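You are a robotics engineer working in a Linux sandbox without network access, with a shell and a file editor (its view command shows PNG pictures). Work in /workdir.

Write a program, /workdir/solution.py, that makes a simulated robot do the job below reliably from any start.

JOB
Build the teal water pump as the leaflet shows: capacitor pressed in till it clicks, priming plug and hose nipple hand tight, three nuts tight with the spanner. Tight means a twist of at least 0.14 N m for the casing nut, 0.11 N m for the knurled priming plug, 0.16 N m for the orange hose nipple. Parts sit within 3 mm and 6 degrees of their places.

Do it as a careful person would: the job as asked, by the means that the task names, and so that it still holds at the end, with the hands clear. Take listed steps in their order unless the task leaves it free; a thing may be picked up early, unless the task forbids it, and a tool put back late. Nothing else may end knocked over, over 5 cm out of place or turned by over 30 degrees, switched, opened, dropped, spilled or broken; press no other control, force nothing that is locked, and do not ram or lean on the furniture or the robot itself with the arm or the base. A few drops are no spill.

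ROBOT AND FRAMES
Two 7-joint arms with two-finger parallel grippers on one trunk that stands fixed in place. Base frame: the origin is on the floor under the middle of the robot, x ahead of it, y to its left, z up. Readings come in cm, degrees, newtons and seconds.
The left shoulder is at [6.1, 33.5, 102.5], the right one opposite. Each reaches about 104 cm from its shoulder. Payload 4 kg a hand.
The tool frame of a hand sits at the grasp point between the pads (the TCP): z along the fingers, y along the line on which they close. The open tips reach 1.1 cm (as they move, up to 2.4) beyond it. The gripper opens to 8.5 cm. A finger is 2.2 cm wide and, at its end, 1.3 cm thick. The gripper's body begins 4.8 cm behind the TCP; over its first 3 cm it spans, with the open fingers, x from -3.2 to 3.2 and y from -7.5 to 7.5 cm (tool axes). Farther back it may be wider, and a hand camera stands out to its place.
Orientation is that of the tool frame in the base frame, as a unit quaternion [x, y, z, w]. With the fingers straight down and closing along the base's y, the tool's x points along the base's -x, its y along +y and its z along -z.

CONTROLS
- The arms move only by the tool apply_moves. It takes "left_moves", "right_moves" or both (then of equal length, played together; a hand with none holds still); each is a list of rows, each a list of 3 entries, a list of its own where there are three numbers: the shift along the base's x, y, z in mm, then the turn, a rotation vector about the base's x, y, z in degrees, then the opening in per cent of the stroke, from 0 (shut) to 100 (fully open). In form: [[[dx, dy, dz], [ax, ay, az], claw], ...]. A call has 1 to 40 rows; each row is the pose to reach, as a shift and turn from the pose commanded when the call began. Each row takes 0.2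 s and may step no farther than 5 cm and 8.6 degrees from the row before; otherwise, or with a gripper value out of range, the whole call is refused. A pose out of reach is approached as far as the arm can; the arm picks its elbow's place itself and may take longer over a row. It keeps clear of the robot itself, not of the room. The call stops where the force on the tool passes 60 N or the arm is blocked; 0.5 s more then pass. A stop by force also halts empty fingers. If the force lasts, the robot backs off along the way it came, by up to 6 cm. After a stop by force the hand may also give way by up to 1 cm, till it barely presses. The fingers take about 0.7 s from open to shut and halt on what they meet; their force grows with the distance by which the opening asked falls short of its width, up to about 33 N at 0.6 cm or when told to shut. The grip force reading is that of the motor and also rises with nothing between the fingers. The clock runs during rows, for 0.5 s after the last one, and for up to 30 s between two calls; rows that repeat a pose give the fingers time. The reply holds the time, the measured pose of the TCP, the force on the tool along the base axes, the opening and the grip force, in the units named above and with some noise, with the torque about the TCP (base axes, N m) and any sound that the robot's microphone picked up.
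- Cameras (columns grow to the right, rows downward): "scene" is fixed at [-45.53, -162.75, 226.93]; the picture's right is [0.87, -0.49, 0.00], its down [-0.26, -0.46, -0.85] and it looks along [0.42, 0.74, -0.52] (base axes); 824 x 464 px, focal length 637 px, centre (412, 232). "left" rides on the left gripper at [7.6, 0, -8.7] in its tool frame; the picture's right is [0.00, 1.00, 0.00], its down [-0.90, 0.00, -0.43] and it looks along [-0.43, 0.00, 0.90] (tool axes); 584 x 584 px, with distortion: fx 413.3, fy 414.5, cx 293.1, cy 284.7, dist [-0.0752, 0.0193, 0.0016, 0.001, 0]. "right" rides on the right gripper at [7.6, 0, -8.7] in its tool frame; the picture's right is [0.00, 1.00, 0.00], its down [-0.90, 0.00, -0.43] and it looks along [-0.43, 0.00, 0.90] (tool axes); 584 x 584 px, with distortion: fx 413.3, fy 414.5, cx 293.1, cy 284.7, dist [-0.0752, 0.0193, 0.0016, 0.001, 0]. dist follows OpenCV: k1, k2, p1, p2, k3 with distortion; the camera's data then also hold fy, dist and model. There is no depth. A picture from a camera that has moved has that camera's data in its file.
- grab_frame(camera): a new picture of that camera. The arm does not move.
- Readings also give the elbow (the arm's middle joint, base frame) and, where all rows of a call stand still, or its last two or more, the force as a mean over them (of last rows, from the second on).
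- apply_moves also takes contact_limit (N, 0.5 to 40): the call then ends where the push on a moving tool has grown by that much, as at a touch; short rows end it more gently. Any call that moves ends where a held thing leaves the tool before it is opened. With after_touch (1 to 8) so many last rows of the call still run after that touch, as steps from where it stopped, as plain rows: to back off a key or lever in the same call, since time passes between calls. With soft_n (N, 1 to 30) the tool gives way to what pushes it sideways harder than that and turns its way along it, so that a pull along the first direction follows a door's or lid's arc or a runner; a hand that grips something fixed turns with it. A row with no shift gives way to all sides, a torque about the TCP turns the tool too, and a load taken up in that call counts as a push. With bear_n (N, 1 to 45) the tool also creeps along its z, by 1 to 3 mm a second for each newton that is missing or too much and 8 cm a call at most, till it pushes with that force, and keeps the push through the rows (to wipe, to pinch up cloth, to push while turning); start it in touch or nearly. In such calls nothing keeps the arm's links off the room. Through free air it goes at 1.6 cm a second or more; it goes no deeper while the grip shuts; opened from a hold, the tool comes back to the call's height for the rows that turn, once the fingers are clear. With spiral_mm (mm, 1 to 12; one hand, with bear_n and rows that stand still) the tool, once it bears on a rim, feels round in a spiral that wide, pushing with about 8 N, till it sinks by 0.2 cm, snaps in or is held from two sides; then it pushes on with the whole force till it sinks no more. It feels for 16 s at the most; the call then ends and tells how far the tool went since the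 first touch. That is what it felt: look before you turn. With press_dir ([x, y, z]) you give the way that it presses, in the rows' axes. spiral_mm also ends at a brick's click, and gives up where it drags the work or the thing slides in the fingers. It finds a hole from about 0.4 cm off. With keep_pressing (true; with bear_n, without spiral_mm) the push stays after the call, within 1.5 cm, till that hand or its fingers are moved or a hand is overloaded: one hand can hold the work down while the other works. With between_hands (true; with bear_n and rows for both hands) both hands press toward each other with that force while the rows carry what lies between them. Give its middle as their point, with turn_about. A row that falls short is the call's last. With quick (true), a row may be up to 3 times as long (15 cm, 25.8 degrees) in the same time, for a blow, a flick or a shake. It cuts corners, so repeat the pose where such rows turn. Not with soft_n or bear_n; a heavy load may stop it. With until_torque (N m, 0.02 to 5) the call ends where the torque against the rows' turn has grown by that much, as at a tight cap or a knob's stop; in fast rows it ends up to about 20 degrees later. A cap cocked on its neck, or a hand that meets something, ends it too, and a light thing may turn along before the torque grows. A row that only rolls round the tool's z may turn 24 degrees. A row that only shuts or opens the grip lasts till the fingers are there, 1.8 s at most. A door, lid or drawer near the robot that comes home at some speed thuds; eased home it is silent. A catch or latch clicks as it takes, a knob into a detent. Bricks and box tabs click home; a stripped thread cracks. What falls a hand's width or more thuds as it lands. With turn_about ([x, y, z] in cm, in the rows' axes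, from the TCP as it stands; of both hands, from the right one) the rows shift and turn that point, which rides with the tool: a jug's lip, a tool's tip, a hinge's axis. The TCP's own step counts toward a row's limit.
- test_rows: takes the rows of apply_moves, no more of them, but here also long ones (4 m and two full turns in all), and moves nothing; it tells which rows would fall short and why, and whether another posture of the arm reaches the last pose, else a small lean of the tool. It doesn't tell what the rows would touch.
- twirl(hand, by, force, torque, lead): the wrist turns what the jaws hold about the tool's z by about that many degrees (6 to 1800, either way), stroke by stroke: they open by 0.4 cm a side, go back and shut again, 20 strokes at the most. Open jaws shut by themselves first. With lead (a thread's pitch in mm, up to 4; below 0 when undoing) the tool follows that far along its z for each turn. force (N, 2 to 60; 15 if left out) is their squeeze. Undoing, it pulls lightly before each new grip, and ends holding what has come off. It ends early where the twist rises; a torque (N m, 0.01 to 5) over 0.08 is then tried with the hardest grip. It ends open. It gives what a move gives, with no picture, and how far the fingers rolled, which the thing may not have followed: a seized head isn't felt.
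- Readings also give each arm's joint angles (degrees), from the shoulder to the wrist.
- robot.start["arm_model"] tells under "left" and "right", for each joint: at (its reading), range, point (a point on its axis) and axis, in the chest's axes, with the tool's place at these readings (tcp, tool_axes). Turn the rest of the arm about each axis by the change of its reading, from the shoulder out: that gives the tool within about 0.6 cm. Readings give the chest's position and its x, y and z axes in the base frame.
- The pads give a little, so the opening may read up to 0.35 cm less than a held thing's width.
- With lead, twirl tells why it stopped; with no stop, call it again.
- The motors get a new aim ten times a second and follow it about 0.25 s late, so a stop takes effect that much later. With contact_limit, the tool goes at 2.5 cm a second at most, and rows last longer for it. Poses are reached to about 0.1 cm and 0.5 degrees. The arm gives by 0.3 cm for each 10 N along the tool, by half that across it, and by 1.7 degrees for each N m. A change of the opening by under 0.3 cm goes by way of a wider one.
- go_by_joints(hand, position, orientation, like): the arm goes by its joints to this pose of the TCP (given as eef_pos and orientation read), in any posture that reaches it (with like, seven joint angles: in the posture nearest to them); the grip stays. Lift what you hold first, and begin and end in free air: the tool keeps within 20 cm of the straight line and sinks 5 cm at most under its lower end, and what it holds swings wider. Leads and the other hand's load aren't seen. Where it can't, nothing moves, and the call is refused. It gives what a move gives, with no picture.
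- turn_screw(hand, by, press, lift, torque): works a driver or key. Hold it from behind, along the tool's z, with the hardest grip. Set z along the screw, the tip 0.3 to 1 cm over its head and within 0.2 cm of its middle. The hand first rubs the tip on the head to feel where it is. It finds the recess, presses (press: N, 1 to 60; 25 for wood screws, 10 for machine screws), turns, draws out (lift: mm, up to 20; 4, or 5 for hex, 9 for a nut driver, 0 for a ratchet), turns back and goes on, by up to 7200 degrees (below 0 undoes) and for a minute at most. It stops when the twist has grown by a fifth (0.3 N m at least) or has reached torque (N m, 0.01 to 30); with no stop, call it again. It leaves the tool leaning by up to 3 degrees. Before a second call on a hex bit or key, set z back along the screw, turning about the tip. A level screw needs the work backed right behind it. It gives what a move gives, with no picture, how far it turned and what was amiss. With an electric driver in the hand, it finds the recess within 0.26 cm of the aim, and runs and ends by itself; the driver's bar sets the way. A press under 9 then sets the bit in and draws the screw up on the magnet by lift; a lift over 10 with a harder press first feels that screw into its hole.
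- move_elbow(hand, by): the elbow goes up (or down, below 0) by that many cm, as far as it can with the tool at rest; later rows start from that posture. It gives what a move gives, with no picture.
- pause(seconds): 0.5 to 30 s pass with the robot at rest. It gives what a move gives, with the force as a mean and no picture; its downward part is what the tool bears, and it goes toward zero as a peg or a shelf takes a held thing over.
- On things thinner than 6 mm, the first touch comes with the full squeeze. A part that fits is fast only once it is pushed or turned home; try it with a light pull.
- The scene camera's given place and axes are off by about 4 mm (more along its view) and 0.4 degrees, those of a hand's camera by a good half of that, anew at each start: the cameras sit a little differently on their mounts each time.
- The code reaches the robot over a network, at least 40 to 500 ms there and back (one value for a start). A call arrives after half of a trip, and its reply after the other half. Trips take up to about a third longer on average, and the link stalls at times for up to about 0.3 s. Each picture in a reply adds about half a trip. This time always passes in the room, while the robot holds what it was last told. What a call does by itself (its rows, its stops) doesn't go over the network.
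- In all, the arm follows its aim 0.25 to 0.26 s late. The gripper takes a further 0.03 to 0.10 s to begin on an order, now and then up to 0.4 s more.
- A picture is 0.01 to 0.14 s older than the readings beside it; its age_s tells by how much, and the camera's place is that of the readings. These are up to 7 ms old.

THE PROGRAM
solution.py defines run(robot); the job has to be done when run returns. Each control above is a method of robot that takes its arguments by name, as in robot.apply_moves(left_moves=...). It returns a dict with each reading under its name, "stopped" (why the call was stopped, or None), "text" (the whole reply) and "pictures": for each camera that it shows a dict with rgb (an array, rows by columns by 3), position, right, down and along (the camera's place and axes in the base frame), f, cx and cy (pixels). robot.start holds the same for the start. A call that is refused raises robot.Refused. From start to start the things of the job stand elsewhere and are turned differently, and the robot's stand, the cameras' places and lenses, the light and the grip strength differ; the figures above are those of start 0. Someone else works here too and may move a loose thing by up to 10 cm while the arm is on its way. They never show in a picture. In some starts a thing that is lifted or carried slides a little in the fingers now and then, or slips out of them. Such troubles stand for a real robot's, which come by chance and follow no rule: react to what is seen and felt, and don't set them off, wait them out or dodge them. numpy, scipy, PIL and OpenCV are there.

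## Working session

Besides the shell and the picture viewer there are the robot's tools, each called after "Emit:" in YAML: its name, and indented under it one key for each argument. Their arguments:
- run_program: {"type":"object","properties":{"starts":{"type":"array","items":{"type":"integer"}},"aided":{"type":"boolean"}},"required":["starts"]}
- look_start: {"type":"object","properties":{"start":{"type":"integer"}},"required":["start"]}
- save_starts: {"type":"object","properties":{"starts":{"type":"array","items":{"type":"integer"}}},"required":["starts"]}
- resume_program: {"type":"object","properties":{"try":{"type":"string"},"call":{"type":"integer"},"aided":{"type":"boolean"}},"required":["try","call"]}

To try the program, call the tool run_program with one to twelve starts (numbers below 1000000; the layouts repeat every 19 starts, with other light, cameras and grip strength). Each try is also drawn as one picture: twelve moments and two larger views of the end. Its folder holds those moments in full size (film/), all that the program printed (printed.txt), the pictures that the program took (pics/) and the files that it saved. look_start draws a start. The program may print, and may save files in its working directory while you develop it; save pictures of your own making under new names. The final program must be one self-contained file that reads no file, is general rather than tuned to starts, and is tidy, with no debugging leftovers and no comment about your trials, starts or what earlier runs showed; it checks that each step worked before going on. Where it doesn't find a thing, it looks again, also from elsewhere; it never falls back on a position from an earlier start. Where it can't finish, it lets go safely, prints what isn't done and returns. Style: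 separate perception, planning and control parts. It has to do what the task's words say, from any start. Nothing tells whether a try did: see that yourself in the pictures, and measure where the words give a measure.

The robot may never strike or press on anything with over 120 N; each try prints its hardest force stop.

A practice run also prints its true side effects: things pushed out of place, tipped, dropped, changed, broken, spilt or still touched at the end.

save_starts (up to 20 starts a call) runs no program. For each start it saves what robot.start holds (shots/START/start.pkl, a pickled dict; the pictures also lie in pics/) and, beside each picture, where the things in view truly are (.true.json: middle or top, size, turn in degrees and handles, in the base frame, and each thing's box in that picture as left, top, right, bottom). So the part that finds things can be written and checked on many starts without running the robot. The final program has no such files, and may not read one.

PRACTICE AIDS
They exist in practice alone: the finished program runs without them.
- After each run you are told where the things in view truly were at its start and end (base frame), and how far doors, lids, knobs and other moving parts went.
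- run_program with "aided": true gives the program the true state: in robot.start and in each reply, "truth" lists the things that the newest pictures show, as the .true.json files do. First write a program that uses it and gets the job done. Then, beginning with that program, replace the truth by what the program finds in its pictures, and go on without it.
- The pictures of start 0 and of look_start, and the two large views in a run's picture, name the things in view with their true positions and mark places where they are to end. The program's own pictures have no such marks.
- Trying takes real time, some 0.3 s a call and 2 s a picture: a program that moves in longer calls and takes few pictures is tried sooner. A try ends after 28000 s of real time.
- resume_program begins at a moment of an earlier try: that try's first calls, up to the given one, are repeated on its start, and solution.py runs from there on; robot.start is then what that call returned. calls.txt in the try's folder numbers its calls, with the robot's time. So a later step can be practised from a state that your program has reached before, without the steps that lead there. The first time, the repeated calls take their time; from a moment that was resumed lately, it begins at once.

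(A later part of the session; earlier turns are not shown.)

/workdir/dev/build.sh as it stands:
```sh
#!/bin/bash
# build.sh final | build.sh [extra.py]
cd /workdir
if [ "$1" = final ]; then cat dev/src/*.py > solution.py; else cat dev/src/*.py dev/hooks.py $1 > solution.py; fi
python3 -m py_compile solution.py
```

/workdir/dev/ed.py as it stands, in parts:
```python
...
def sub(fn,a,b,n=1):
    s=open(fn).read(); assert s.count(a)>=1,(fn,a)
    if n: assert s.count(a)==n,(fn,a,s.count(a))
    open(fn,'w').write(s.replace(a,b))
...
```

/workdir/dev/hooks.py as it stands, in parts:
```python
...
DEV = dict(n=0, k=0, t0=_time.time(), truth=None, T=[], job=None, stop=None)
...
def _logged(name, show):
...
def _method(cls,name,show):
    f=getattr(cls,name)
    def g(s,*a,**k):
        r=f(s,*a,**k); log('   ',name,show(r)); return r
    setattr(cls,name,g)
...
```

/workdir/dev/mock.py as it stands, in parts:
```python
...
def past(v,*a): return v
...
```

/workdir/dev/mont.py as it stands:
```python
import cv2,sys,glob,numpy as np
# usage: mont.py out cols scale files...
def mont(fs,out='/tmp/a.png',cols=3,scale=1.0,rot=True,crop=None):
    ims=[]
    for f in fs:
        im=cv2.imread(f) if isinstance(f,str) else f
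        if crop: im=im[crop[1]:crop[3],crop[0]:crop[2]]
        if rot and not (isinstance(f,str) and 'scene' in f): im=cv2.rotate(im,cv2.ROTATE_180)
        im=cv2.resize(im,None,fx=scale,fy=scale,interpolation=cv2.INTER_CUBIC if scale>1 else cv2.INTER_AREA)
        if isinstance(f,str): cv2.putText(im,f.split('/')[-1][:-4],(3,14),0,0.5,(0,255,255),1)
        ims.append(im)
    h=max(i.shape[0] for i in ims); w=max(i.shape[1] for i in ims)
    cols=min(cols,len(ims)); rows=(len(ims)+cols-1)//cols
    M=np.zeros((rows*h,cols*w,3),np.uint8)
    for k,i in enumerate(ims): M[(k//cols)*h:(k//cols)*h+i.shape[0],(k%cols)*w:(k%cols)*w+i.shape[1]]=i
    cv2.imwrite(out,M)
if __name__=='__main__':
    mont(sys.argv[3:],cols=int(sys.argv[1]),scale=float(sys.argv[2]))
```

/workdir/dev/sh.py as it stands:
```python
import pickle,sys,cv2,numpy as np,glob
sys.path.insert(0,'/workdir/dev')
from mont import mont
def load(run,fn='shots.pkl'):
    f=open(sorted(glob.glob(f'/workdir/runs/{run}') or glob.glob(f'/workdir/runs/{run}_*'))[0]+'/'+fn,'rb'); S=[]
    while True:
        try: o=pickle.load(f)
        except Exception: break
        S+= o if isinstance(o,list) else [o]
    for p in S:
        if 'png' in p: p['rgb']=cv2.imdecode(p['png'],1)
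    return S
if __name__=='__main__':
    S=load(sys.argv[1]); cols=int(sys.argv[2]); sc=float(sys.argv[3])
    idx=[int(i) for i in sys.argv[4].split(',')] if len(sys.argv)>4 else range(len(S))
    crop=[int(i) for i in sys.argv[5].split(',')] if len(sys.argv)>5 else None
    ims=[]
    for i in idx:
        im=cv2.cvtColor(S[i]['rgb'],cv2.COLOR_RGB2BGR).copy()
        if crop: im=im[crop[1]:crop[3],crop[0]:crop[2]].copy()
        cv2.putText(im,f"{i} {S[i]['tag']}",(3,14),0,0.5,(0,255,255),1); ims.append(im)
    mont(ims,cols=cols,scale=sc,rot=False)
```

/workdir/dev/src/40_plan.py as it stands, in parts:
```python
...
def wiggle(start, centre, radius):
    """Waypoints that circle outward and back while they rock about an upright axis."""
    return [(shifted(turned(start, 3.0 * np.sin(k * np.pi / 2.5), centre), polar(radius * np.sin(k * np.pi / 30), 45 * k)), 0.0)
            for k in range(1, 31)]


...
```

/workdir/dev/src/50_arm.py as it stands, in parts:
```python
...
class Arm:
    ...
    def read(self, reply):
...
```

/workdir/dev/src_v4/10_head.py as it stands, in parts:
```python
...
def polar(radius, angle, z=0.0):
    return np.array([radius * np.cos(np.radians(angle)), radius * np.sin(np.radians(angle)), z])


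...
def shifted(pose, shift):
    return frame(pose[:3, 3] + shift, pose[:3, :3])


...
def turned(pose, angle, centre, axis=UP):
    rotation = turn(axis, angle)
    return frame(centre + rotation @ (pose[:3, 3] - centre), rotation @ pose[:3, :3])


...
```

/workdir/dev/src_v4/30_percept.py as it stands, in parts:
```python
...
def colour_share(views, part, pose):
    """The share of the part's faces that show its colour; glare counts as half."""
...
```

```bash
cd /workdir; sed -n 400,840p dev/src/60_job.py
```

```text
        key: its turn in the housing, if that matters.
        """
        arm, part = self.arm, seat.part
        yaw = yaw_of(arm.pose @ self.carried.held)
        if seat.period:
            in_fingers = yaw - yaw_of(arm.pose)
            yaw = in_fingers + wrap(yaw_of(self.pump) + key - in_fingers, seat.period)
        else:
            yaw = np.clip(yaw, -20, 20)
        yaw -= yaw_of(self.pump)

        def above(height):
            return self.pump @ upright([*seat.foot[:2], height], yaw)

        passing = self.height + 0.8
        ahead = [self.holding(above(passing)), self.holding(above(seat.foot[2]))]
        if self.look is CLOSED:
            self.find_pump()
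            arm.travel(self.holding(above(seat.entry + 2.5)), self.clear(self.hang()), ahead[1:])
        else:
            arm.travel(standoff(ahead[0], 5.0 + part.radius), self.clear(self.hang()), ahead)
            view = arm.look()
            self.sight_pump(view)
            self.check_hold(view)
            arm.move(self.holding(above(passing)))
        view = arm.look()
        self.check_hold(view)
        if part is NUT:
            self.sight_stud(view, above(STUD_TOP))
        return above

    def set_on(self, seat, key=0.0):
        """Brings the carried part to the pump and lowers it into its seat."""
        arm, above = self.arm, self.bring(seat, key)
        depth = seat.reach or seat.foot[2]
        arm.move(self.holding(above(seat.entry + 1.0)), pace=1.5)
        arm.settle(self.holding(above(seat.entry + 0.25)), 0.045, 4)
        arm.heard = ""
        if depth > seat.entry:
            return
        if self.foot_height() > depth + 1.2:
            arm.lower(self.foot_height() - depth - 0.7, 6, 0.2)
        for force in (5, 10) if seat.reach else (5, 10, 0):
            if force:
                arm.lower(self.foot_height() - depth + 0.6, force, 0.08)
            else:
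                arm.feel(8)
            if self.foot_height() < depth + seat.slack:
                return
        arm.move(self.holding(above(max(seat.entry + 1.0, self.foot_height()))), pace=0.8)
        raise Failed("it stops short of its seat")

    def seen_in(self, seat):
        """Looks whether a part sits in its place."""
        view = self.overview(seat.look) if seat.look else self.overview()
        part, expected = seat.part, self.pump @ frame(seat.foot)
        if part.period:
            expected = best_yaw([view], part.outline, expected, min(part.period, 60))
        pose, score = refine([view], part.outline, expected, (0.3, 0.3, 0.5, 2, 2, 3 * bool(part.period)), 0.005)
        proud = pose[2, 3] - expected[2, 3]
        return (score > part.sure and colour_share([view], part, pose) > 0.35 and lean_of(pose) < 5
                and gap(pose, expected) < 0.25 + 0.4 * max(proud, 0) and -0.65 < proud < seat.proud)

    def lost_at_pump(self, thing):
        return thing.pose is None and not self.carried and thing.near is not None and gap(thing.near, self.pump) < 10

    def fitted(self, seat):
        self.things.remove(self.thing(seat.part))
        self.height = max(self.height, seat.foot[2] + seat.part.height)
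        self.look = seat.look or self.look

    def shaft_yaw(self):
        """The turn of the shaft's flat in the housing, seen against the black seal."""
        views = []
        for side in (3.2, -3.2):
            self.arm.travel(view_pose(place(self.pump, [0, side, SHAFT_TOP]), 14.5), self.bench + SHAFT_TOP + 2.5)
            views.append(self.arm.look())
        return wrap(shaft_flat(views, self.pump @ frame(ROTOR_SEAT.foot)) - yaw_of(self.pump))

    def stack(self, seat, station):
        """Puts one part of the stack into its place."""
        arm, part = self.arm, seat.part
        thing = self.thing(part)
        if self.lost_at_pump(thing) and self.seen_in(seat):
            if part is CAPACITOR:
                self.press_again(seat)
            return self.fitted(seat)
        self.tow(station)
        if not self.carried:
            self.key = self.shaft_yaw() if part is IMPELLER else 0.0
            self.fetch(thing, seat.grip, self.pump @ upright(seat.foot, self.key), seat.period)
        self.set_on(seat, self.key)
        if part is CAPACITOR:
            self.press_home()
        if 3 < abs(self.key) < 40:
            play = np.copysign(5.0, self.key)
            arm.orbit(self.pump[:3, 3], -self.key - play)
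            arm.orbit(self.pump[:3, 3], play)
        self.part_with()
        self.release()
        self.height = max(self.height, seat.foot[2] + part.height)
        self.withdraw()
        if not self.seen_in(seat):
            raise Failed("it is not seen in its place")
        return self.fitted(seat)

    def find_flat(self, thing):
        """Looks straight down the impeller's bore for its flat."""
        self.arm.travel(view_pose(thing.pose[:3, 3] + UP * 1.5, 15.5), self.clear())
        self.arm.grip(STROKE)
        view = self.spot(thing)
        thing.pose = with_flat_found(view, thing.pose)

    def press_home(self):
        """Presses the capacitor on until its catch is heard."""
        for force in (9, 13, 0):
            if "snap" in self.arm.heard or "click" in self.arm.heard:
                return
            if force:
                self.arm.lower(0.8, force, 0.05)
        raise Failed("no click was heard")

    def press_again(self, seat):
        """Presses the shut fingers on a capacitor that stands in its cup, unless it is felt to be home."""
        arm = self.arm
        top = pinch(place(self.pump, seat.foot + UP * CAPACITOR.height), 0.0, 0.0, 10.0, -0.2)
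        arm.grip(0.0)
        arm.travel(raised(top, 2.5), self.clear(), [top])
        arm.heard = ""
        arm.lower(3.0, 5)
        if arm.pose[2, 3] > top[2, 3] + 0.2:
            self.press_home()
        self.withdraw()

    # ---------------------------------------------------------------- nuts

    def stud(self, angle, height=0.0):
        return place(self.pump, polar(STUD_CIRCLE, angle, height))

    def sight_stud(self, view, expected):
        """Corrects the pump's place by the end of one stud."""
        pose, score = refine([view], STUD_END, expected, (0.2, 0.2, 0, 0, 0, 0), 0.02)
        if score > 0.4:
            self.pump = shifted(self.pump, (pose - expected)[:3, 3])

    def nut_on(self, angle):
        """The axis of the nut that is seen on a stud, or None."""
        view = self.overview()
        stud = frame(self.stud(angle, 14.0))
        found = detect([view], NUT, stud[2, 3], around(stud, 0.6), count=2, rise=0.4)
        return self.stud(angle) if found and found[0][1] > NUT.sure else None

    def fit_nut(self, angle):
        """Sets a nut on a stud and runs it down with the fingers until it just bears."""
        arm, thing = self.arm, self.thing(NUT)
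        self.tow(SCREWING_PLACE)
        centre = self.nut_on(angle) if self.lost_at_pump(thing) else None
        if centre is None:
            if not self.carried:
                self.fetch(thing, NUT_SEATS[angle].grip)
            self.set_on(NUT_SEATS[angle], angle + yaw_of(arm.pose @ thing.held) - yaw_of(arm.pose))
            centre = np.r_[(arm.pose @ thing.held)[:2, 3], self.bench]
            self.strokes = 0
            self.part_with()
        start = nut_hand(centre, yaw_of(self.pump) + angle)
        done = self.run_down(centre, start)
        self.things.remove(thing)
        if angle != STUD_ANGLES[-1]:
            self.ease_off(centre, done)
        arm.grip(NUT_LOOSE)
        self.withdraw()

    def reach_round(self, start, opening, ahead=()):
        """Brings the open fingers round a part that is on its thread."""
        arm = self.arm
        arm.grip(opening)
        if np.linalg.norm((start - arm.pose)[:3, 3]) > 2.0:
            arm.travel(raised(start, 2.0), self.clear(), [start, *ahead])
        if arm.move(start, pace=0.3, contact_limit=6) and np.linalg.norm((start - arm.pose)[:3, 3]) > 0.3:
            raise Failed("the fingers met something beside it")

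    def run_down(self, centre, start):
        """Turns a nut down, fast at first, then feeling for its seat; tells how far the last stroke went."""
        arm = self.arm
        self.reach_round(start, NUT_LOOSE, [turned(start, -NUT_STROKE, centre)])
        arm.move(start)
        arm.grip(NUT_SHUT)
        limit = self.strokes + NUT_STROKES + 20
        while self.strokes < limit:
            if arm.pose[2, 3] > start[2, 3] + 0.14:
                arm.grip(NUT_LOOSE)
                arm.settle(raised(start, -0.03), 0.05, 2)
                arm.grip(NUT_SHUT)
            if abs(arm.width - 1.35) > 0.3:
                raise Failed("it is not between the fingers")
            if self.strokes < NUT_STROKES - 10:
                if arm.follow((nut_stroke(start, centre) + nut_regrip(start, centre)) * 4, quick=True):
                    raise Failed("the fingers met something beside the nut")
                self.strokes += 4
            elif (done := self.turn_until_firm(start, centre)) is None:
                arm.follow(nut_regrip(start, centre), quick=True)
                self.strokes += 1
            else:
                return done
        raise Failed("it doesn't take the thread")

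    def turn_until_firm(self, start, centre):
        """One stroke on a nut; how far it went if it met resistance, and again right after a fresh grip."""
        arm, done, spin = self.arm, 0.0, 7.6
        while done < NUT_STROKE - 2:
            if not arm.follow(nut_stroke(start, centre, done, 1 + int((NUT_STROKE - done) / spin)), until_torque=0.06):
                break
            before, done = done, -wrap(yaw_of(arm.pose) - yaw_of(start))
            if spin < 7 and done - before < 12:
                return done
            spin = 4.0
            arm.grip(NUT_LOOSE - 0.3)
            arm.grip(NUT_SHUT)
        return None

    def ease_off(self, centre, done):
        """Turns a nut back a little from a stroke that has gone so far."""
        arm = self.arm
        arm.orbit(centre, min(done, NUT_EASE))
        if done < NUT_EASE - 8:
            arm.grip(NUT_LOOSE)
            arm.orbit(centre, -NUT_STROKE)
            arm.grip(NUT_SHUT)
            arm.orbit(centre, NUT_EASE - done)

    def aim_ring(self, angle, first):
        """Brings the spanner's ring square over a nut, as early in the sweep as the nut's corners allow."""
        arm, thing = self.arm, self.carried
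        for count in range(7):
            view = arm.look()
            if count == 0:
                self.check_hold(view)
                if self.spanner_askew():
                    raise Failed("the spanner has shifted in the fingers")
            sight = sight_ring(view, arm.pose @ thing.held, self.stud(angle, STUD_TOP))
            if sight is None:
                self.find_pump()
                raise Failed("the stud doesn't show through the ring")
            spanner, stud, corner = sight
            thing.held = inverse(view.tool) @ spanner
            self.pump = shifted(self.pump, stud - self.stud(angle, STUD_TOP))
            limit = first + np.copysign(1.5, wrap(yaw_of(spanner) - first + 30))
            askew = wrap(limit - (limit - corner) % 60 - yaw_of(spanner))
            miss = (stud - spanner[:3, 3]) * [1, 1, 0]
            if np.linalg.norm(miss) < 0.04 + 0.015 * count and abs(askew) < 1.5 + 0.3 * count:
                return
            arm.orbit(spanner[:3, 3], askew)
            arm.step(0.8 * miss, hold=3)

    def spanner_askew(self):
        return abs(self.carried.held[2, 0]) > 0.06

    def ring_on(self, angle, first):
        """Lowers the spanner's ring round a nut; where it lands on top, it feels for the way on."""
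        arm = self.arm
        for _ in range(3):
            self.aim_ring(angle, first)
            free = arm.force[2]
            arm.step(-UP * (self.foot_height() - 14.4), pace=0.2, hold=3)
            for radius in (0.14, 0.22, 0.0):
                if self.sink_ring(free):
                    return
                if radius:
                    arm.follow(wiggle(raised(arm.aim, 0.02), self.stud(angle), radius), contact_limit=3)
                    arm.wait()
            self.ring_off(angle)
        raise Failed("the ring doesn't go on")

    def sink_ring(self, free):
        """Lowers the ring until it bears on something; tells whether it is round the nut by then."""
        arm = self.arm
        for _ in range(14):
            aside = arm.sidestep()
            if self.foot_height() < NUT_FOOT + 0.2 or (arm.force[2] - free > 1.3 and not aside.any()):
                break
            arm.step(aside - UP * 0.13 * (arm.force[2] - free < 1.3), hold=3)
        return self.foot_height() < NUT_FOOT + 0.4

    def ring_off(self, angle):
        """Lifts the ring off a nut, and rocks it loose where it binds."""
        arm = self.arm
        for _ in range(4):
            for _ in range(3):
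                if arm.sidestep().any():
                    arm.step(arm.sidestep(), hold=3)
            if not arm.step(UP * (STUD_TOP + 0.3 - self.foot_height()), pace=0.15, hold=1, contact_limit=2.5):
                return
            arm.step(-UP * 0.1)
            arm.orbit(self.stud(angle), 2.0, hold=3)
        raise Failed("the ring sticks on the nut")

    def pull(self, centre, last):
        """Turns the spanner in small steps; tells whether the nut holds the twist."""
        arm, twist = self.arm, 0.0
        while twist < NUT_TWIST and wrap(yaw_of(arm.aim @ self.carried.held) - last) > 0:
            step = 3.0 if twist < 0.09 else 1.5
            arm.orbit(centre, -step, hold=3)
            self.spanner_turn += step
            twist = arm.twist(centre)
            if twist > NUT_TWIST:
                arm.wait()
                twist = (twist + arm.twist(centre)) / 2
        arm.orbit(centre, 2.0 + 8 * max(twist, 0.0), hold=3)
        return twist >= NUT_TWIST

    def tighten(self, angle):
        """Turns a nut with the spanner until it is tight, and notes how far it turned."""
        arm, thing = self.arm, self.thing(SPANNER)
        self.tow(SCREWING_PLACE)
        if self.carried and self.spanner_askew():
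            self.put_back()
        if not self.carried:
            self.fetch(thing, SPANNER_GRIP)
        first, last = spanner_sweep(arm.kinematics, self.pump, angle)
        hovers = [self.holding(upright(self.stud(angle, STUD_TOP + 0.3), a)) for a in (first - 30, first, last)]
        arm.travel(hovers[0], self.clear(), hovers[1:])
        for _ in range(10):
            self.ring_on(angle, first)
            tight = self.pull(self.stud(angle), last)
            self.ring_off(angle)
            if tight:
                self.withdraw()
                self.spanner_turns.append(self.spanner_turn)
                self.spanner_turn = 0.0
                return
        raise Failed("it doesn't get tight")

    def go_over_nuts(self):
        """Goes on round the nuts until the other two have stayed tight since the last one was drawn down."""
        turns = self.spanner_turns
        while len(turns) < 5 or (max(turns[-2:]) > SPANNER_PLAY and len(turns) < 12):
            self.tighten(STUD_ANGLES[len(turns) % 3])

    def stow_spanner(self):
        if not self.carried and self.thing(SPANNER).pose is None:
            self.fetch(self.thing(SPANNER), SPANNER_GRIP)
        if self.carried:
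            self.put_back()

    # ---------------------------------------------------------------- fittings

    def start_thread(self, seat):
        """Sets a fitting into its port, gives it its first turn and tries it with a light pull; gives its foot."""
        arm = self.arm
        self.set_on(seat)
        foot = (arm.pose @ self.carried.held)[:3, 3]
        sink = 0.06 + FITTING_LEAD * FIRST_TURN / 360
        arm.follow([(raised(turned(arm.aim, -FIRST_TURN * share, foot), -sink * share), 0.0)
                    for share in np.linspace(0, 1, 23)[1:]])
        for _ in range(6):
            arm.step(UP * 0.1, hold=3)
            if arm.force[2] < -2.5:
                arm.step(-UP * 0.1)
                self.part_with()
                self.threaded = True
                arm.grip(seat.grip.width + 1.0)
                arm.orbit(foot, FIRST_TURN)
                return foot
        raise Failed("it doesn't take the thread")

    def screw_in(self, seat):
        """Sets a fitting into its port and turns it hand tight."""
        arm, thing = self.arm, self.thing(seat.part)
        self.tow(SCREWING_PLACE)
        if self.threaded:
            self.overview()
            foot = place(self.pump, seat.foot + UP * 0.25)
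        else:
            if not self.carried:
                self.fetch(thing, seat.grip)
            foot = self.start_thread(seat)
        self.height = max(self.height, seat.entry + seat.part.height)
        self.reach_round(seat.grip.pose(foot, 0.0), seat.grip.width + 1.0)
        stops = 0
        for _ in range(5):
            arm.call("twirl", hand="left", by=1440, force=15, torque=seat.twist, lead=10 * FITTING_LEAD)
            arm.opening = arm.width
            if arm.width < seat.grip.width / 2:
                self.threaded = False
                raise Failed("it has come out of its port")
            stops = stops + 1 if "rose to the torque" in arm.reply["text"] else 0
            if stops == 2:
                break
        else:
            raise Failed("it doesn't get tight")
        self.withdraw()
        if not self.seen_in(seat):
            raise Failed("it is not seen in its place")
        self.threaded = False
        self.fitted(seat)

    # ---------------------------------------------------------------- the whole

    def steps(self):
        yield "finding the parts", self.survey
        for seat in (CAPACITOR_SEAT, ROTOR_SEAT, BEARING_SEAT, SHIELD_SEAT, GASKET_SEAT, SEAL_SEAT, IMPELLER_SEAT):
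            yield f"fitting the {seat.part.name}", self.stack, seat, STACKING_PLACE
        yield "fitting the casing", self.stack, CASING_SEAT, SCREWING_PLACE
        for number, angle in enumerate(STUD_ANGLES, 1):
            yield f"running down nut {number}", self.fit_nut, angle
        for number, angle in enumerate(STUD_ANGLES, 1):
            yield f"tightening nut {number}", self.tighten, angle
        yield "going over the nuts again", self.go_over_nuts
        yield "putting the spanner back", self.stow_spanner
        for seat in (PLUG_SEAT, NIPPLE_SEAT):
            yield f"screwing in the {seat.part.name}", self.screw_in, seat

    def park(self):
        """Sets down what is still held and takes the hand well clear."""
        if self.carried:
            self.put_back()
        self.arm.travel(frame(PARKING_PLACE + UP * self.bench, hand_axes(0)), self.clear())


def run(robot):
    job = Job(robot)
    steps = list(job.steps())
    try:
        while steps:
            job.attempt(*steps[0])
            del steps[0]
        print("The pump is built.")
    except Exception as trouble:
        print(f"Stopped ({trouble}). Not done: " + "; ".join(label for label, *_ in steps))
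    try:
        job.attempt("taking the hand away", job.park, tries=3)
    except Failed:
        print("The hand could not be taken away.")
```

```bash
cd /workdir; cat dev/hooks.py; cat dev/e.py; cat dev/mock.py; cat dev/ed.py
```

```text
# ---------------------------------------------------------------- dev hooks
import pickle, time as _time, os as _os, traceback as _tb, sys as _sys, glob as _glob, builtins as _bi, io as _io
DEV = dict(n=0, k=0, t0=_time.time(), truth=None, T=[], job=None, stop=None)
def fmt(p): return f"({p[0,3]:.2f},{p[1,3]:.2f},{p[2,3]:.2f}) y{yaw_of(p):.1f} l{lean_of(p):.1f}"
def rel(t): return f"p{np.round(t[:3,3],2)} r{np.round(turn_between(np.eye(4),t),1)}"
_LOG=open('log.txt','w'); _SH=open('shots.pkl','wb')
def log(*a): _bi.print(*a,file=_LOG,flush=True)
def print(*a): _bi.print(*a); log('PRINT',*a)
say=print
def _tr(t): return f"{t['name'].split()[-1]} {t['centre']} y{t.get('yaw')} t{t.get('tilt')}".replace(', ',',')
class Spy:
    def __init__(s, robot): s.r = robot; s.start = robot.start; s.Refused = robot.Refused; s.seen={}
    def __getattr__(s, name):
        f = getattr(s.r, name)
        def g(**kw):
            try: r = f(**kw)
            except s.Refused as e:
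                log('REFUSED',name,str(e)[:300]); raise
            DEV['n'] += 1
            if name == 'grab_frame':
                p = dict(r['pictures'][kw['camera']]); l = DEV['last']; tr=r.get('truth'); tr=tr['things'] if isinstance(tr,dict) else tr
                p.update(tcp=l['left_eef_pos'], quat=l['left_orientation'], width=l['left_width'], tag=str(DEV['n']), truth=tr, mount=DEV['job'].arm.mount)
                p['png']=cv2.imencode('.jpg',p.pop('rgb'),[1,96])[1]
                pickle.dump(p,_SH); _SH.flush(); DEV['k']+=1
                new=[_tr(t) for t in tr or [] if _tr(t) not in s.seen]; s.seen.update({x:1 for x in new})
                log(f"#{DEV['n']} picture {DEV['k']-1}", 'T '+'; '.join(new) if new else '')
            elif 'left_eef_pos' in r:
                DEV['last'] = r
                extra = ' | '.join(l for l in r['text'].split('\n') if not l.startswith(('t:', 'left_', 'right_', 'chest', 'left joints', 'truth','stops so far','hardest')))
                if name=='pause' and not extra and _sys._getframe(3).f_code.co_name=='look': return r
                R = Rotation.from_quat(r['left_orientation']).as_matrix()
                o = {k: v for k, v in kw.items() if k not in ('left_moves', 'position', 'orientation', 'like', 'hand','seconds')}
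                last=kw['left_moves'][-1] if 'left_moves' in kw else None
                cmd=f"[{len(kw['left_moves'])}] {np.round(last[0],1).tolist()} r{np.linalg.norm(last[1]):.1f} c{last[2]:.0f}" if last else ''
                log(f"#{DEV['n']} {name[:5]} {cmd} {o or ''} t{r['t']} -> {r['left_eef_pos']} y{bearing_of(R[:,0]):.1f} l{np.degrees(np.arccos(np.clip(-R[2,2],-1,1))):.1f} F{r['left_force']}{'M'+str(r['left_mean force']) if 'left_mean force' in r else ''} T{r['left_wrist_torque']} w{r['left_width']} g{r['left_grip_force']} e{r['left_elbow'][1]:.0f} {extra}".replace(', ',','))
            return r
        return g
class _P(pickle.Pickler):
    def persistent_id(s,o): return next(k for k,v in globals().items() if v is o) if isinstance(o,Part) else None
class _U(pickle.Unpickler):
    def persistent_load(s,n): return globals()[n] if n.isupper() else next(v for v in globals().values() if isinstance(v,Part) and v.name==n)
    def find_class(s,m,n): return globals()[n] if n in ('Thing','Kinematics','Grip') else super().find_class(m,n)
def _plain(t): return None if t is None else dict(t.__dict__)
def checkpoint(job, index):
    a=job.arm; d={k:v for k,v in job.__dict__.items() if k not in ('arm','things','carried','maps')}
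    if job.maps and not _os.path.exists('maps.pkl'): pickle.dump({k:[(i.astype(np.float16),c) for i,c in v] for k,v in job.maps.items()},open('maps.pkl','wb'))
    st=dict(job=d, things=[_plain(t) for t in job.things], carried=next((i for i,t in enumerate(job.things) if t is job.carried),None),
            arm={k:v for k,v in a.__dict__.items() if k not in ('robot','kinematics','reply','heard')}, kin=a.kinematics.__dict__, n=DEV['n'], index=index, t=DEV['last']['t'])
    _os.makedirs('ck',exist_ok=True); _P(open(f"ck/{DEV['n']:04d}.pkl",'wb')).dump(st)
def restore(robot):
    r=robot.start
    if 'left_eef_pos' not in r: r=robot.pause(seconds=0.5); DEV['n']+=1
    DEV['last']=r; best=[]
    for fn in _glob.glob('/workdir/runs/*/ck/*.pkl'):
        try: st=_U(open(fn,'rb')).load()
        except Exception: continue
        best.append((np.linalg.norm(st['arm']['pose'][:3,3]-r['left_eef_pos'])+np.abs(st['arm']['angles']-r['left_joint angles']).max()/2+abs(st['t']-r['t'])/20,fn,st))
    d,fn,st=min(best,key=lambda b:b[0]); log('RESTORED',fn,round(d,2)); DEV['n']+=st['n']
    arm = Arm.__new__(Arm); arm.robot = robot; arm.kinematics = Kinematics.__new__(Kinematics); arm.kinematics.__dict__.update(st['kin'])
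    arm.__dict__.update(st['arm']); arm.heard=''; arm.read(r)
    robot.start=dict(r,arm_model=dict(left=dict(at=[0]*7,range=[[0,1]]*7,point=np.ones((7,3)),axis=np.ones((7,3)),tcp=[0,0,0],tool_axes=np.eye(3))))
    job=_Job(robot); job.arm=arm; job.__dict__.update(st['job'])
    mp=_os.path.dirname(_os.path.dirname(fn))+'/maps.pkl'
    if _os.path.exists(mp): job.maps={k:[(i.astype(np.float32),c) for i,c in v] for k,v in pickle.load(open(mp,'rb')).items()}
    job.things=[Thing(**t) for t in st['things']]; job.carried=None if st['carried'] is None else job.things[st['carried']]
    return job, st['index']
def _logged(name, show):
    f=globals()[name]
    def g(*a,**k):
        r=f(*a,**k); c=_sys._getframe(1)
        if 'self' in c.f_locals or c.f_code.co_name in ('sight_ring','<listcomp>'):
            try: log('   ',c.f_code.co_name,name,show(r,*a))
            except Exception as e: log('logfail',e)
        return r
    globals()[name]=g
_logged('refine',lambda r,v,o,p,*a:f"{fmt(r[0])} d{np.round((r[0]-p)[:3,3],2)} dy{wrap(yaw_of(r[0])-yaw_of(p)):.1f} s{r[1]:.2f}")
_logged('detect',lambda r,v,part,*a:part.name+' '+' | '.join(f"{fmt(p)} s{s:.2f}" for p,s in r[:2]))
_logged('in_hand',lambda r,v,part,h,*a:f"{part.name} {fmt(v.tool@r[0])} change {rel(inverse(h)@r[0])} s{r[1]:.2f}")
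_logged('sight_ring',lambda r,*a:r and f"corner {r[2]:.1f} askew {wrap(r[2]-yaw_of(r[0]),60):.1f} miss {np.round(r[1]-r[0][:3,3],2)}")
_logged('with_flat_found',lambda r,*a:fmt(r))
_logged('choose_grasp',lambda r,*a:r)
_logged('spanner_sweep',lambda r,*a:np.round(r,1))
_logged('study',lambda r,v,part,pt,*a:f"{part.name} at {np.round(pt,1)} -> "+(f"{fmt(r[0])} axis b{bearing_of(r[0][:3,2]):.0f} mid {np.round(place(r[0],UP*part.height/2),2)} s{r[1]:.2f}" if r[0] is not None else 'None'))
_logged('novelties',lambda r,*a:[np.round(p[:2],1).tolist() for p in r[:10]])
_logged('choose_lift',lambda r,*a:f"{np.round(r.grasp[:3,3],2)} yaw {yaw_of(r.grasp):.0f} tilt {180-lean_of(r.grasp):.0f} w{r.width:.1f} set {r.tilt:.0f} cost {r.cost:.0f}")
_logged('choose_spot',lambda r,*a:fmt(r))
_logged('calibrate',lambda r,*a:rel(r))
def _method(cls,name,show):
    f=getattr(cls,name)
    def g(s,*a,**k):
        r=f(s,*a,**k); log('   ',name,show(r)); return r
    setattr(cls,name,g)
_method(Job,'foot_height',lambda r:f"{r:.2f}")
_method(Job,'shaft_yaw',lambda r:f"{r:.1f}")
_method(Job,'tighten',lambda r:f"TURNED {r:.1f} call {DEV['n']} real {_time.time()-DEV['t0']:.0f}")
_method(Job,'pull',lambda r:r)
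_method(Job,'run_down',lambda r:f"STROKES {DEV['job'].strokes}")
_method(Arm,'twist',lambda r:f"{r:.3f}")
_Job=Job
class _Stop(BaseException): pass
def _make(robot):
    if robot.start.get('t',1)<0.01: job,index=_Job(robot),0
    else: job,index=restore(robot)
    DEV['job']=job; steps=list(job.steps()); job.steps=lambda: steps[index:]
    attempt=job.attempt; labels=[s[0] for s in steps]
    def wrapped(label,*a,**k):
        if label in labels:
            i=labels.index(label); hide=[job.__dict__.pop(n) for n in ('steps','attempt')]
            checkpoint(job,i); job.steps,job.attempt=hide
            log(f"STEP {i} {label} call {DEV['n']} t{DEV['last']['t']} real {_time.time()-DEV['t0']:.0f} cpu {_time.process_time():.0f}")
            if DEV['stop'] is not None and i>=DEV['stop']: raise _Stop()
        return attempt(label,*a,**k)
    job.attempt=wrapped
    return job
_run=run
def run(robot):
    global Job
    spy = Spy(robot); DEV['last'] = robot.start; Job=_make
    try: (DEV.get('body') or _run)(spy)
    except _Stop: pass
    except Exception: say(_tb.format_exc())
    finally: import resource; say('rss',resource.getrusage(0).ru_maxrss>>10,'real', round(_time.time()-DEV['t0']), 'calls', DEV['n'], 't', DEV['last']['t'], 'cpu', round(_time.process_time()))
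def which_start(robot):
    for k in range(19):
        s=pickle.load(open(f'/workdir/shots/{k}/start.pkl','rb'))
        if np.allclose(s['left_eef_pos'],robot.start['left_eef_pos'],atol=0.08) and np.allclose(s['right_eef_pos'],robot.start['right_eef_pos'],atol=0.08): return k
GRIPS={s.part:s.grip for s in (CAPACITOR_SEAT,ROTOR_SEAT,BEARING_SEAT,SHIELD_SEAT,GASKET_SEAT,SEAL_SEAT,IMPELLER_SEAT,CASING_SEAT,NUT_SEATS[0.0],PLUG_SEAT,NIPPLE_SEAT)}; GRIPS[SPANNER]=SPANNER_GRIP
def inject(job,mode,rng):
    """lets go of the carried thing as a slip would"""
    arm=job.arm; thing=job.carried; arm.load=0; w=arm.width+0.3
    top=arm.kinematics.within_reach(raised(arm.aim,job.clear(job.hang())-arm.aim[2,3]))
    if mode=='rise':
        n=6; k=rng.integers(0,n); pts=[(between(arm.aim,top,(i+1)/n),w if i>=k else 0) for i in range(n)]
    elif mode=='transit':
        arm.move(top); end=arm.kinematics.within_reach(shifted(top,np.r_[(job.pump-top)[:2,3]*0.8-[4,0],0]))
        n=7; k=rng.integers(0,n); pts=[(between(arm.aim,end,(i+1)/n),w if i>=k else 0) for i in range(n)]
    else:
        g=Ground(job.maps[LEVEL_VIEWS],job.bodies(thing),job.bench); ring_=np.vstack([ring(r,0.1).points for r in (1,2,3,4.5)])
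        spots=[np.array([x,y,job.bench]) for x in np.arange(56,76,1.0) for y in np.arange(10,50,1.0)]
        spot=min(spots,key=lambda s:g.overlap(ring_+s)+3*rng.random())
        pose=frame(spot+UP*mode[1],hand_axes(rng.uniform(-30,30),mode[0])); arm.travel(pose,job.clear(9),[pose]); k=0; pts=[(pose,w+1)]
    arm.follow(pts+[(pts[-1][0],pts[-1][1])]*3)
    job.lose(thing,pts[min(k+1,len(pts)-1)][0]@thing.held@frame(UP*min(thing.part.height/2,4.2))); job.carried=None; arm.wait(2)
    log('INJECT',thing.part.name,mode,k,'near',np.round(thing.near[:3,3],1))
def drills(robot,plan,seed,limit=2700):
    job=_make(robot); arm=job.arm; job.attempt('finding the parts', job.survey); rng=np.random.default_rng(seed)
    for part,mode in plan:
        if _time.time()-DEV['t0']>limit: break
        thing=next((t for t in job.things if t.part is part),None); grip=GRIPS[part]
        if thing is None: continue
        def get(grip=grip):
            if not job.carried: job.fetch(thing,grip)
        log('CASE',part.name,mode,'call',DEV['n'],'real',round(_time.time()-DEV['t0']))
        try:
            job.attempt('first',get,replace(grip,tilt=mode[2],low=grip.low+0.1) if len(mode)==3 else grip,tries=2); inject(job,mode,rng); job.withdraw()
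            job.attempt('again',get,tries=6)
            log('GOT',part.name,fmt(arm.pose@thing.held),'mid',np.round(place(arm.pose@thing.held,UP*part.height/2),2),'call',DEV['n'])
            job.attempt('back',job.put_back,tries=2)
        except Exception as e:
            log('CASEFAIL',part.name,repr(e) if isinstance(e,Failed) else _tb.format_exc())
            try:
                if job.carried: job.put_back()
            except Exception: job.carried=None; arm.load=0; arm.grip(STROKE)
            job.things.remove(thing); job.withdraw()
    job.sweep(LEVEL_VIEWS[:1])
T=(62,8); FL=(70,8,-28)
PLANS={
 2:[(NUT,'rise'),(CAPACITOR,T),(SPANNER,'rise'),(PLUG,T),(GASKET,'transit'),(ROTOR,'rise'),(NIPPLE,T),(SEAL,'transit')],
 5:[(NIPPLE,T),(SPANNER,'rise'),(IMPELLER,FL),(NUT,'rise'),(CAPACITOR,'rise'),(CASING,'rise'),(ROTOR,(62,13)),(BEARING,'transit')],
 9:[(ROTOR,(62,13)),(GASKET,'rise'),(NUT,'transit'),(PLUG,T),(SPANNER,'transit'),(IMPELLER,'rise'),(CAPACITOR,FL),(SHIELD,'rise')],
 10:[(PLUG,FL),(NUT,'rise'),(SHIELD,'transit'),(CAPACITOR,'transit'),(SPANNER,'rise'),(NIPPLE,'rise'),(IMPELLER,FL),(ROTOR,'rise')],
 12:[(IMPELLER,FL),(CAPACITOR,'rise'),(NUT,T),(GASKET,'rise'),(NIPPLE,FL),(ROTOR,'rise'),(SEAL,'rise'),(SPANNER,'rise')],
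 15:[(CAPACITOR,T),(BEARING,'rise'),(NIPPLE,'transit'),(ROTOR,'rise'),(NUT,'rise'),(CASING,'transit'),(PLUG,'transit'),(GASKET,'transit')],
}
def body(robot):
    k=which_start(robot); log('START',k)
    if k in PLANS: drills(robot,PLANS[k],k)
    else: _run(robot)
DEV['body']=body
# kinematic mock: checks code paths, reach and elbow on all layouts.  python3 dev/mock.py 0 1 2
import sys,json,pickle,glob,types
exec(open('/workdir/dev/pt.py').read())
def stack_locals(name):
    f=sys._getframe()
    while f:
        if f.f_code.co_name==name: return f.f_locals
        f=f.f_back
class Mock:
    class Refused(Exception): pass
    def __init__(s,k):
        s.start=pickle.load(open(f'/workdir/shots/{k}/start.pkl','rb')); st=s.start
        s.kin=Kinematics(st['arm_model']['left'],np.array(st['chest position']))
        s.q=np.array(st['left_joint angles']); s.pose=frame(st['left_eef_pos'],Rotation.from_quat(st['left_orientation']).as_matrix()); s.w=8.5; s.n=0; s.rows=0; s.elbow=0; s.stretch=(0,''); s.tw=0; s.wrist=(0,'')
        seen={}
        for fn in glob.glob(f'/workdir/shots/{k}/pics/*.true.json'):
            for t in json.load(open(fn))['things']: seen[(t['name'],tuple(t['centre']))]=t
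        s.world=true_poses(types.SimpleNamespace(truth=list(seen.values())))
        have=[q for q,p in s.world]
        for q,p in ((SPANNER,upright((52,15.7,75.3),-85)),(CAPACITOR,upright((69,4,75.8))),(NIPPLE,upright((70,11,74.9))),(PLUG,upright((70,17,75))),(CASING,upright((82,14,74))),(ROTOR,upright((80,56,75.6)))):
            if q not in have: s.world.append((q,p))
        s.world+=[(NUT,upright((62,y,75.2))) for y in (10,14.5,19)[:3-have.count(NUT)]]
    def reply(s,stopped=None,text=''):
        s.n+=1
        return {'left_eef_pos':s.pose[:3,3].copy(),'left_orientation':Rotation.from_matrix(s.pose[:3,:3]).as_quat(),'left_width':s.w,'left_joint angles':s.q,'left_force':[0,0,-3 if stack_locals('start_thread') and not stack_locals('set_on') else 0],'left_wrist_torque':[0,0,s.tw],'stopped':stopped,'text':text+' snap'}
    def goto(s,p):
        for _ in range(4): s.q=s.q+s.kin.correction(s.q,p,1)[0]
        s.pose=p; pts=s.kin.forward(s.q)[1]; s.elbow=max(s.elbow,pts[3,1]); s.wrist=max(s.wrist,(round(pts[5,1],1),LABEL[0]) if s.n>26 else (0,'')); s.stretch=max(s.stretch,(round(float(np.linalg.norm(place(p,[0,0,-WRIST_BACK])-s.kin.shoulder)),1),LABEL[0]))
        if pts[5,1]>54.5 and "-v" in sys.argv: print(LABEL[0],[f.function for f in __import__("inspect").stack()[3:8]],fmt(p),np.round(pts[5],1))
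        if (s.q<s.kin.range[:,0]).any() or (s.q>s.kin.range[:,1]).any(): print('JOINT LIMIT',LABEL[0],np.round(s.q))
    def go_by_joints(s,hand,position,orientation,like=None):
        if hand=='left': s.q=np.array(like); s.goto(frame(position,Rotation.from_quat(orientation).as_matrix()))
        return s.reply()
    def pause(s,seconds): return s.reply()
    def grab_frame(s,camera): return {'pictures':{'left':None}}
    def twirl(s,**k): return s.reply('the twist rose to the torque','rose to the torque')
    def apply_moves(s,left_moves,**k):
        assert 1<=len(left_moves)<=40,len(left_moves); base=s.pose; prev=base; g=3 if k.get('quick') else 1; s.rows+=len(left_moves)
        so=stack_locals('set_on'); job=JOB[0]
        for d,r,c in left_moves:
            p=frame(base[:3,3]+np.array(d)/10,Rotation.from_rotvec(r,degrees=True).as_matrix()@base[:3,:3])
            assert np.linalg.norm((p-prev)[:3,3])<=5*g and np.linalg.norm(turn_between(prev,p))<=8.6*g,(LABEL,np.linalg.norm(turn_between(prev,p)))
            if so and 'depth' in so and 'contact_limit' in k and (p@job.carried.held)[2,3]-74<so['depth']: return s.reply("force changed; row's line")
            prev=p; s.goto(p); w=c*0.085; f=stack_locals('take')
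            floor=job.arm.load or (1.3 if stack_locals('run_down') else 3.68 if stack_locals('tow') and not stack_locals('put_back') else f['width'] if f else 0)
            s.w=max(w,floor)
        if k.get('until_torque') and job.strokes>=35: s.goto(base); return s.reply('torque')
        pl=stack_locals('pull'); s.tw=0
        if pl and (pl['total']>20 or len(job.spanner_turns)>2): s.tw=0.3
        return s.reply()
class View:
    def __init__(s,p,tool,w,m): s.tool=tool
    def correct(s,m): pass
def calibrate(v): return np.eye(4)
def detect(views,part,foot,area,taken=(),**k):
    job=JOB[0]
    if part.name in('pump','housing') and job.pump is not None: return [(job.pump,0.8)]
    return [(p,0.8) for q,p in job.arm.robot.world if q is part and area[0]<p[0,3]<area[1] and area[2]<p[1,3]<area[3] and all(gap(p,o)>r for o,r in taken)]
def refine(v,o,p,*a): return p,0.8
def in_hand(v,part,h): return h,0.8
def past(v,*a): return v
def without(v,*a): return v
def bench_map(v,b): return None
def best_yaw(v,o,p,*a): return p
def with_flat_found(v,p): return p
def shaft_flat(v,p): return 9.0
def sight_ring(v,sp,stud):
    job=JOB[0]; key=(len(job.spanner_turns),)
    if key not in CORNER: CORNER[key]=np.random.uniform(0,60)
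    return sp,stud,CORNER[key]
JOB=[None]; LABEL=['']; CORNER={}
_Job=Job
class Job(_Job):
    def __init__(s,r): super().__init__(r); JOB[0]=s
    def attempt(s,label,*a,**k): LABEL[0]=label; return super().attempt(label,*a,**k)
    def pull(s,c,last):
        r=super().pull(c,last); CORNER[(len(s.spanner_turns),)]=yaw_of(s.arm.aim@s.carried.held); return r
for k in [a for a in sys.argv[1:] if a!="-v"]:
    m=Mock(k); CORNER.clear(); t=time.time(); print('start',k,len(m.world),end=': '); run(m); print('   calls',m.n,'rows',m.rows,'elbow',round(m.elbow,1),'wrist',m.wrist,'stretch',m.stretch,JOB[0].spanner_turns,'cpu',round(time.time()-t),flush=True)
H='dev/src/10_head.py'; M='dev/src/20_parts.py'; V='dev/src/30_percept.py'; P='dev/src/40_plan.py'; A='dev/src/50_arm.py'; J='dev/src/60_job.py'
def sub(fn,a,b,n=1):
    s=open(fn).read(); assert s.count(a)>=1,(fn,a)
    if n: assert s.count(a)==n,(fn,a,s.count(a))
    open(fn,'w').write(s.replace(a,b))
def block(fn,start,end,new):
    """replace from the line holding start up to (not including) end"""
    s=open(fn).read(); assert s.count(start)==1,(start,s.count(start)); i=s.index(start); j=s.index(end,i+len(start)) if end else len(s)
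    open(fn,'w').write(s[:i]+new+s[j:])
```

```bash
cd /workdir; cat dev/pt.py; cat dev/case.sh dev/sl.sh
```

```text
# load the program's modules for offline use
import glob,sys,pickle,time
sys.path.insert(0,'/workdir/dev')
from mont import mont
from sh import load
exec(''.join(open(f).read() for f in sorted(glob.glob('/workdir/dev/src/*.py'))))
def mkview(p,mount=None):
    mount=p.get('mount',np.eye(4)) if mount is None else mount
    v=View(p,frame(p['tcp'],Rotation.from_quat(p['quat']).as_matrix()),p['width'],mount); v.tag=p.get('tag'); v.truth=p.get('truth'); return v
def overlay(v,items,scale=2,crop=None,mask=False):
    im=cv2.cvtColor(v.rgb,cv2.COLOR_RGB2BGR).copy()
    if mask: im[cv2.morphologyEx(v.clear,cv2.MORPH_GRADIENT,np.ones((2,2)))>0]=(255,0,255)
    im=cv2.resize(im,None,fx=scale,fy=scale,interpolation=cv2.INTER_CUBIC); allp=[]
    for o,pose in items:
        P,_=o.seen_from(place(inverse(pose),v.eye)); uv=(v.project(place(pose,P))+.5)*scale-.5; allp.append(uv)
        for u in uv: cv2.circle(im,tuple(np.round(u*4).astype(int)),4,(0,255,0),-1,cv2.LINE_AA,2)
    if crop:
        c=(np.vstack(allp).min(0)+np.vstack(allp).max(0))/2; im=cv2.getRectSubPix(im,(crop,crop),(float(int(c[0])),float(int(c[1]))))
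    return im
def fmt(p): return f"({p[0,3]:.2f},{p[1,3]:.2f},{p[2,3]:.2f}) yaw {yaw_of(p):.1f} lean {lean_of(p):.1f}"
NAMES={'teal pump housing':HOUSING,'pump rotor':ROTOR,'pump bearing':BEARING,'end shield':SHIELD,'red gasket':GASKET,'shaft seal':SEAL,'brass impeller':IMPELLER,'teal pump casing':CASING,'pump capacitor':CAPACITOR,'casing nut':NUT,'knurled priming plug':PLUG,'orange hose nipple':NIPPLE,'spanner':SPANNER}
OFF={'teal pump housing':(1.5,0),'end shield':(-0.95,0),'teal pump casing':(-0.8,0.95)}
def true_poses(v):
    out=[]
    for t in v.truth or []:
        p=NAMES.get(t['name'])
        if p is None or t.get('tilt',0)>4: continue
        yaw=t.get('yaw',-90)+90; c=np.array(t['centre'],float); o=OFF.get(t['name'],(0,0))
        if p is SPANNER: yaw-=90; o=(-7.65,0)
        out.append((p,upright(c+turn(UP,yaw)@[*o,0]-UP*(t['centre'][2]-t['foot_top_z'][0]),yaw)))
    return out
#!/bin/bash
# case.sh RUN "CASE regex" [max lines]: the essentials of one drill case
awk -v pat="$2" '$0~"^CASE "pat{f=1;print;next} f&&/^CASE /{exit} f' /workdir/runs/$1/log.txt | awk '/INJECT/{g=1} g' | grep -E "INJECT|study|choose|PRINT|REFUSED|GOT|picture [0-9]+ T|stopped|leant|thud|spot (detect|refine)" | sed -E "s/ apply / /; s/ +t[0-9]+\.[0-9] / /; s/ g[0-9.]+ e[0-9]+//; s/ T\[[^]]*\]//; s/contact_limit/cl/; s/stopped in row/row/; s/\(left hand\).*//; s/np.float64//g; s/([0-9]\.[0-9]{2})[0-9]+/\1/g; s/^ +//" | cut -c1-${W:-150} | head -${3:-30}
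#!/bin/bash
# sl.sh RUN from-regex before after : compact slice of a log
f=/workdir/runs/$1/log.txt; n=$(grep -n -m${5:-1} -E "$2" $f | tail -1 | cut -d: -f1)
sed -n "$((n-$3)),$((n+$4))p" $f | grep -vE "sight_ring refine|picture [0-9]+ $" | sed -E "s/ apply / /; s/ +t[0-9]+\.[0-9] / /; s/ g[0-9.]+ e[0-9]+//; s/F\[[^]]*\]M/M/; s/contact_limit/cl/; s/stopped in row/row/; s/\(left hand\)//; s/the commanded pose is now the measured one/CMD=MEAS/; s/the commanded pose now lies on the row.s line/CMD=LINE/" | cut -c1-${W:-170} | awk '/foot_height|  twist/{printf " %s%s",substr($1,1,1),$2; next}{printf "\n%s",$0}'; echo
```

```bash
cd /workdir; cat > /tmp/e2.py <<'EOF'
exec(open('dev/ed.py').read())
sub('dev/hooks.py','''_method(Job,'tighten',lambda r:f"TURNED {r:.1f} call''','''_method(Job,'tighten',lambda r:f"TURNED {DEV['job'].spanner_turns} call''')
sub('dev/hooks.py',"_logged('spanner_sweep',lambda r,*a:np.round(r,1))","_logged('spanner_sweep',lambda r,*a:r and np.round(r,1))")
sub('dev/mock.py',"pl['total']>20","job.spanner_turn>20")
sub('dev/mock.py',"def past(v,*a): return v","def past(v,*a): return v\ndef colour_share(*a): return 1.0")
sub(P,'''    return [(shifted(turned(start, 3.0 * np.sin(k * np.pi / 2.5), centre), polar(radius * np.sin(k * np.pi / 30), 45 * k)), 0.0)
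            for k in range(1, 31)]''','''    rocked = [turned(start, 3.0 * np.sin(k * np.pi / 2.5), centre) for k in range(1, 31)]
    return [(shifted(pose, polar(radius * np.sin(k * np.pi / 30), 45 * k)), 0.0) for k, pose in enumerate(rocked, 1)]''')
EOF
python3 /tmp/e2.py; dev/build.sh final; (python3 dev/mock.py 1 3 &  python3 dev/mock.py 4 6; wait)
```

```text
start 1 15: The pump is built.
   calls 608 rows 3312 elbow 38.2 wrist (np.float64(55.3), 'fitting the casing') stretch (72.3, 'fitting the casing') [24.0, 24.0, 24.0, 3.0, 3.0] cpu 47
start 4 15: The pump is built.
   calls 626 rows 3389 elbow 38.2 wrist (np.float64(55.3), 'fitting the casing') stretch (72.2, 'tightening nut 2') [24.0, 24.0, 24.0, 3.0, 3.0] cpu 51
start 3 15: The pump is built.
   calls 626 rows 3385 elbow 38.2 wrist (np.float64(55.3), 'fitting the casing') stretch (72.3, 'fitting the casing') [24.0, 24.0, 24.0, 3.0, 3.0] cpu 48
start 6 15: The pump is built.
   calls 626 rows 3385 elbow 38.2 wrist (np.float64(55.3), 'fitting the casing') stretch (72.3, 'screwing in the hose nipple') [24.0, 24.0, 24.0, 3.0, 3.0] cpu 47
```

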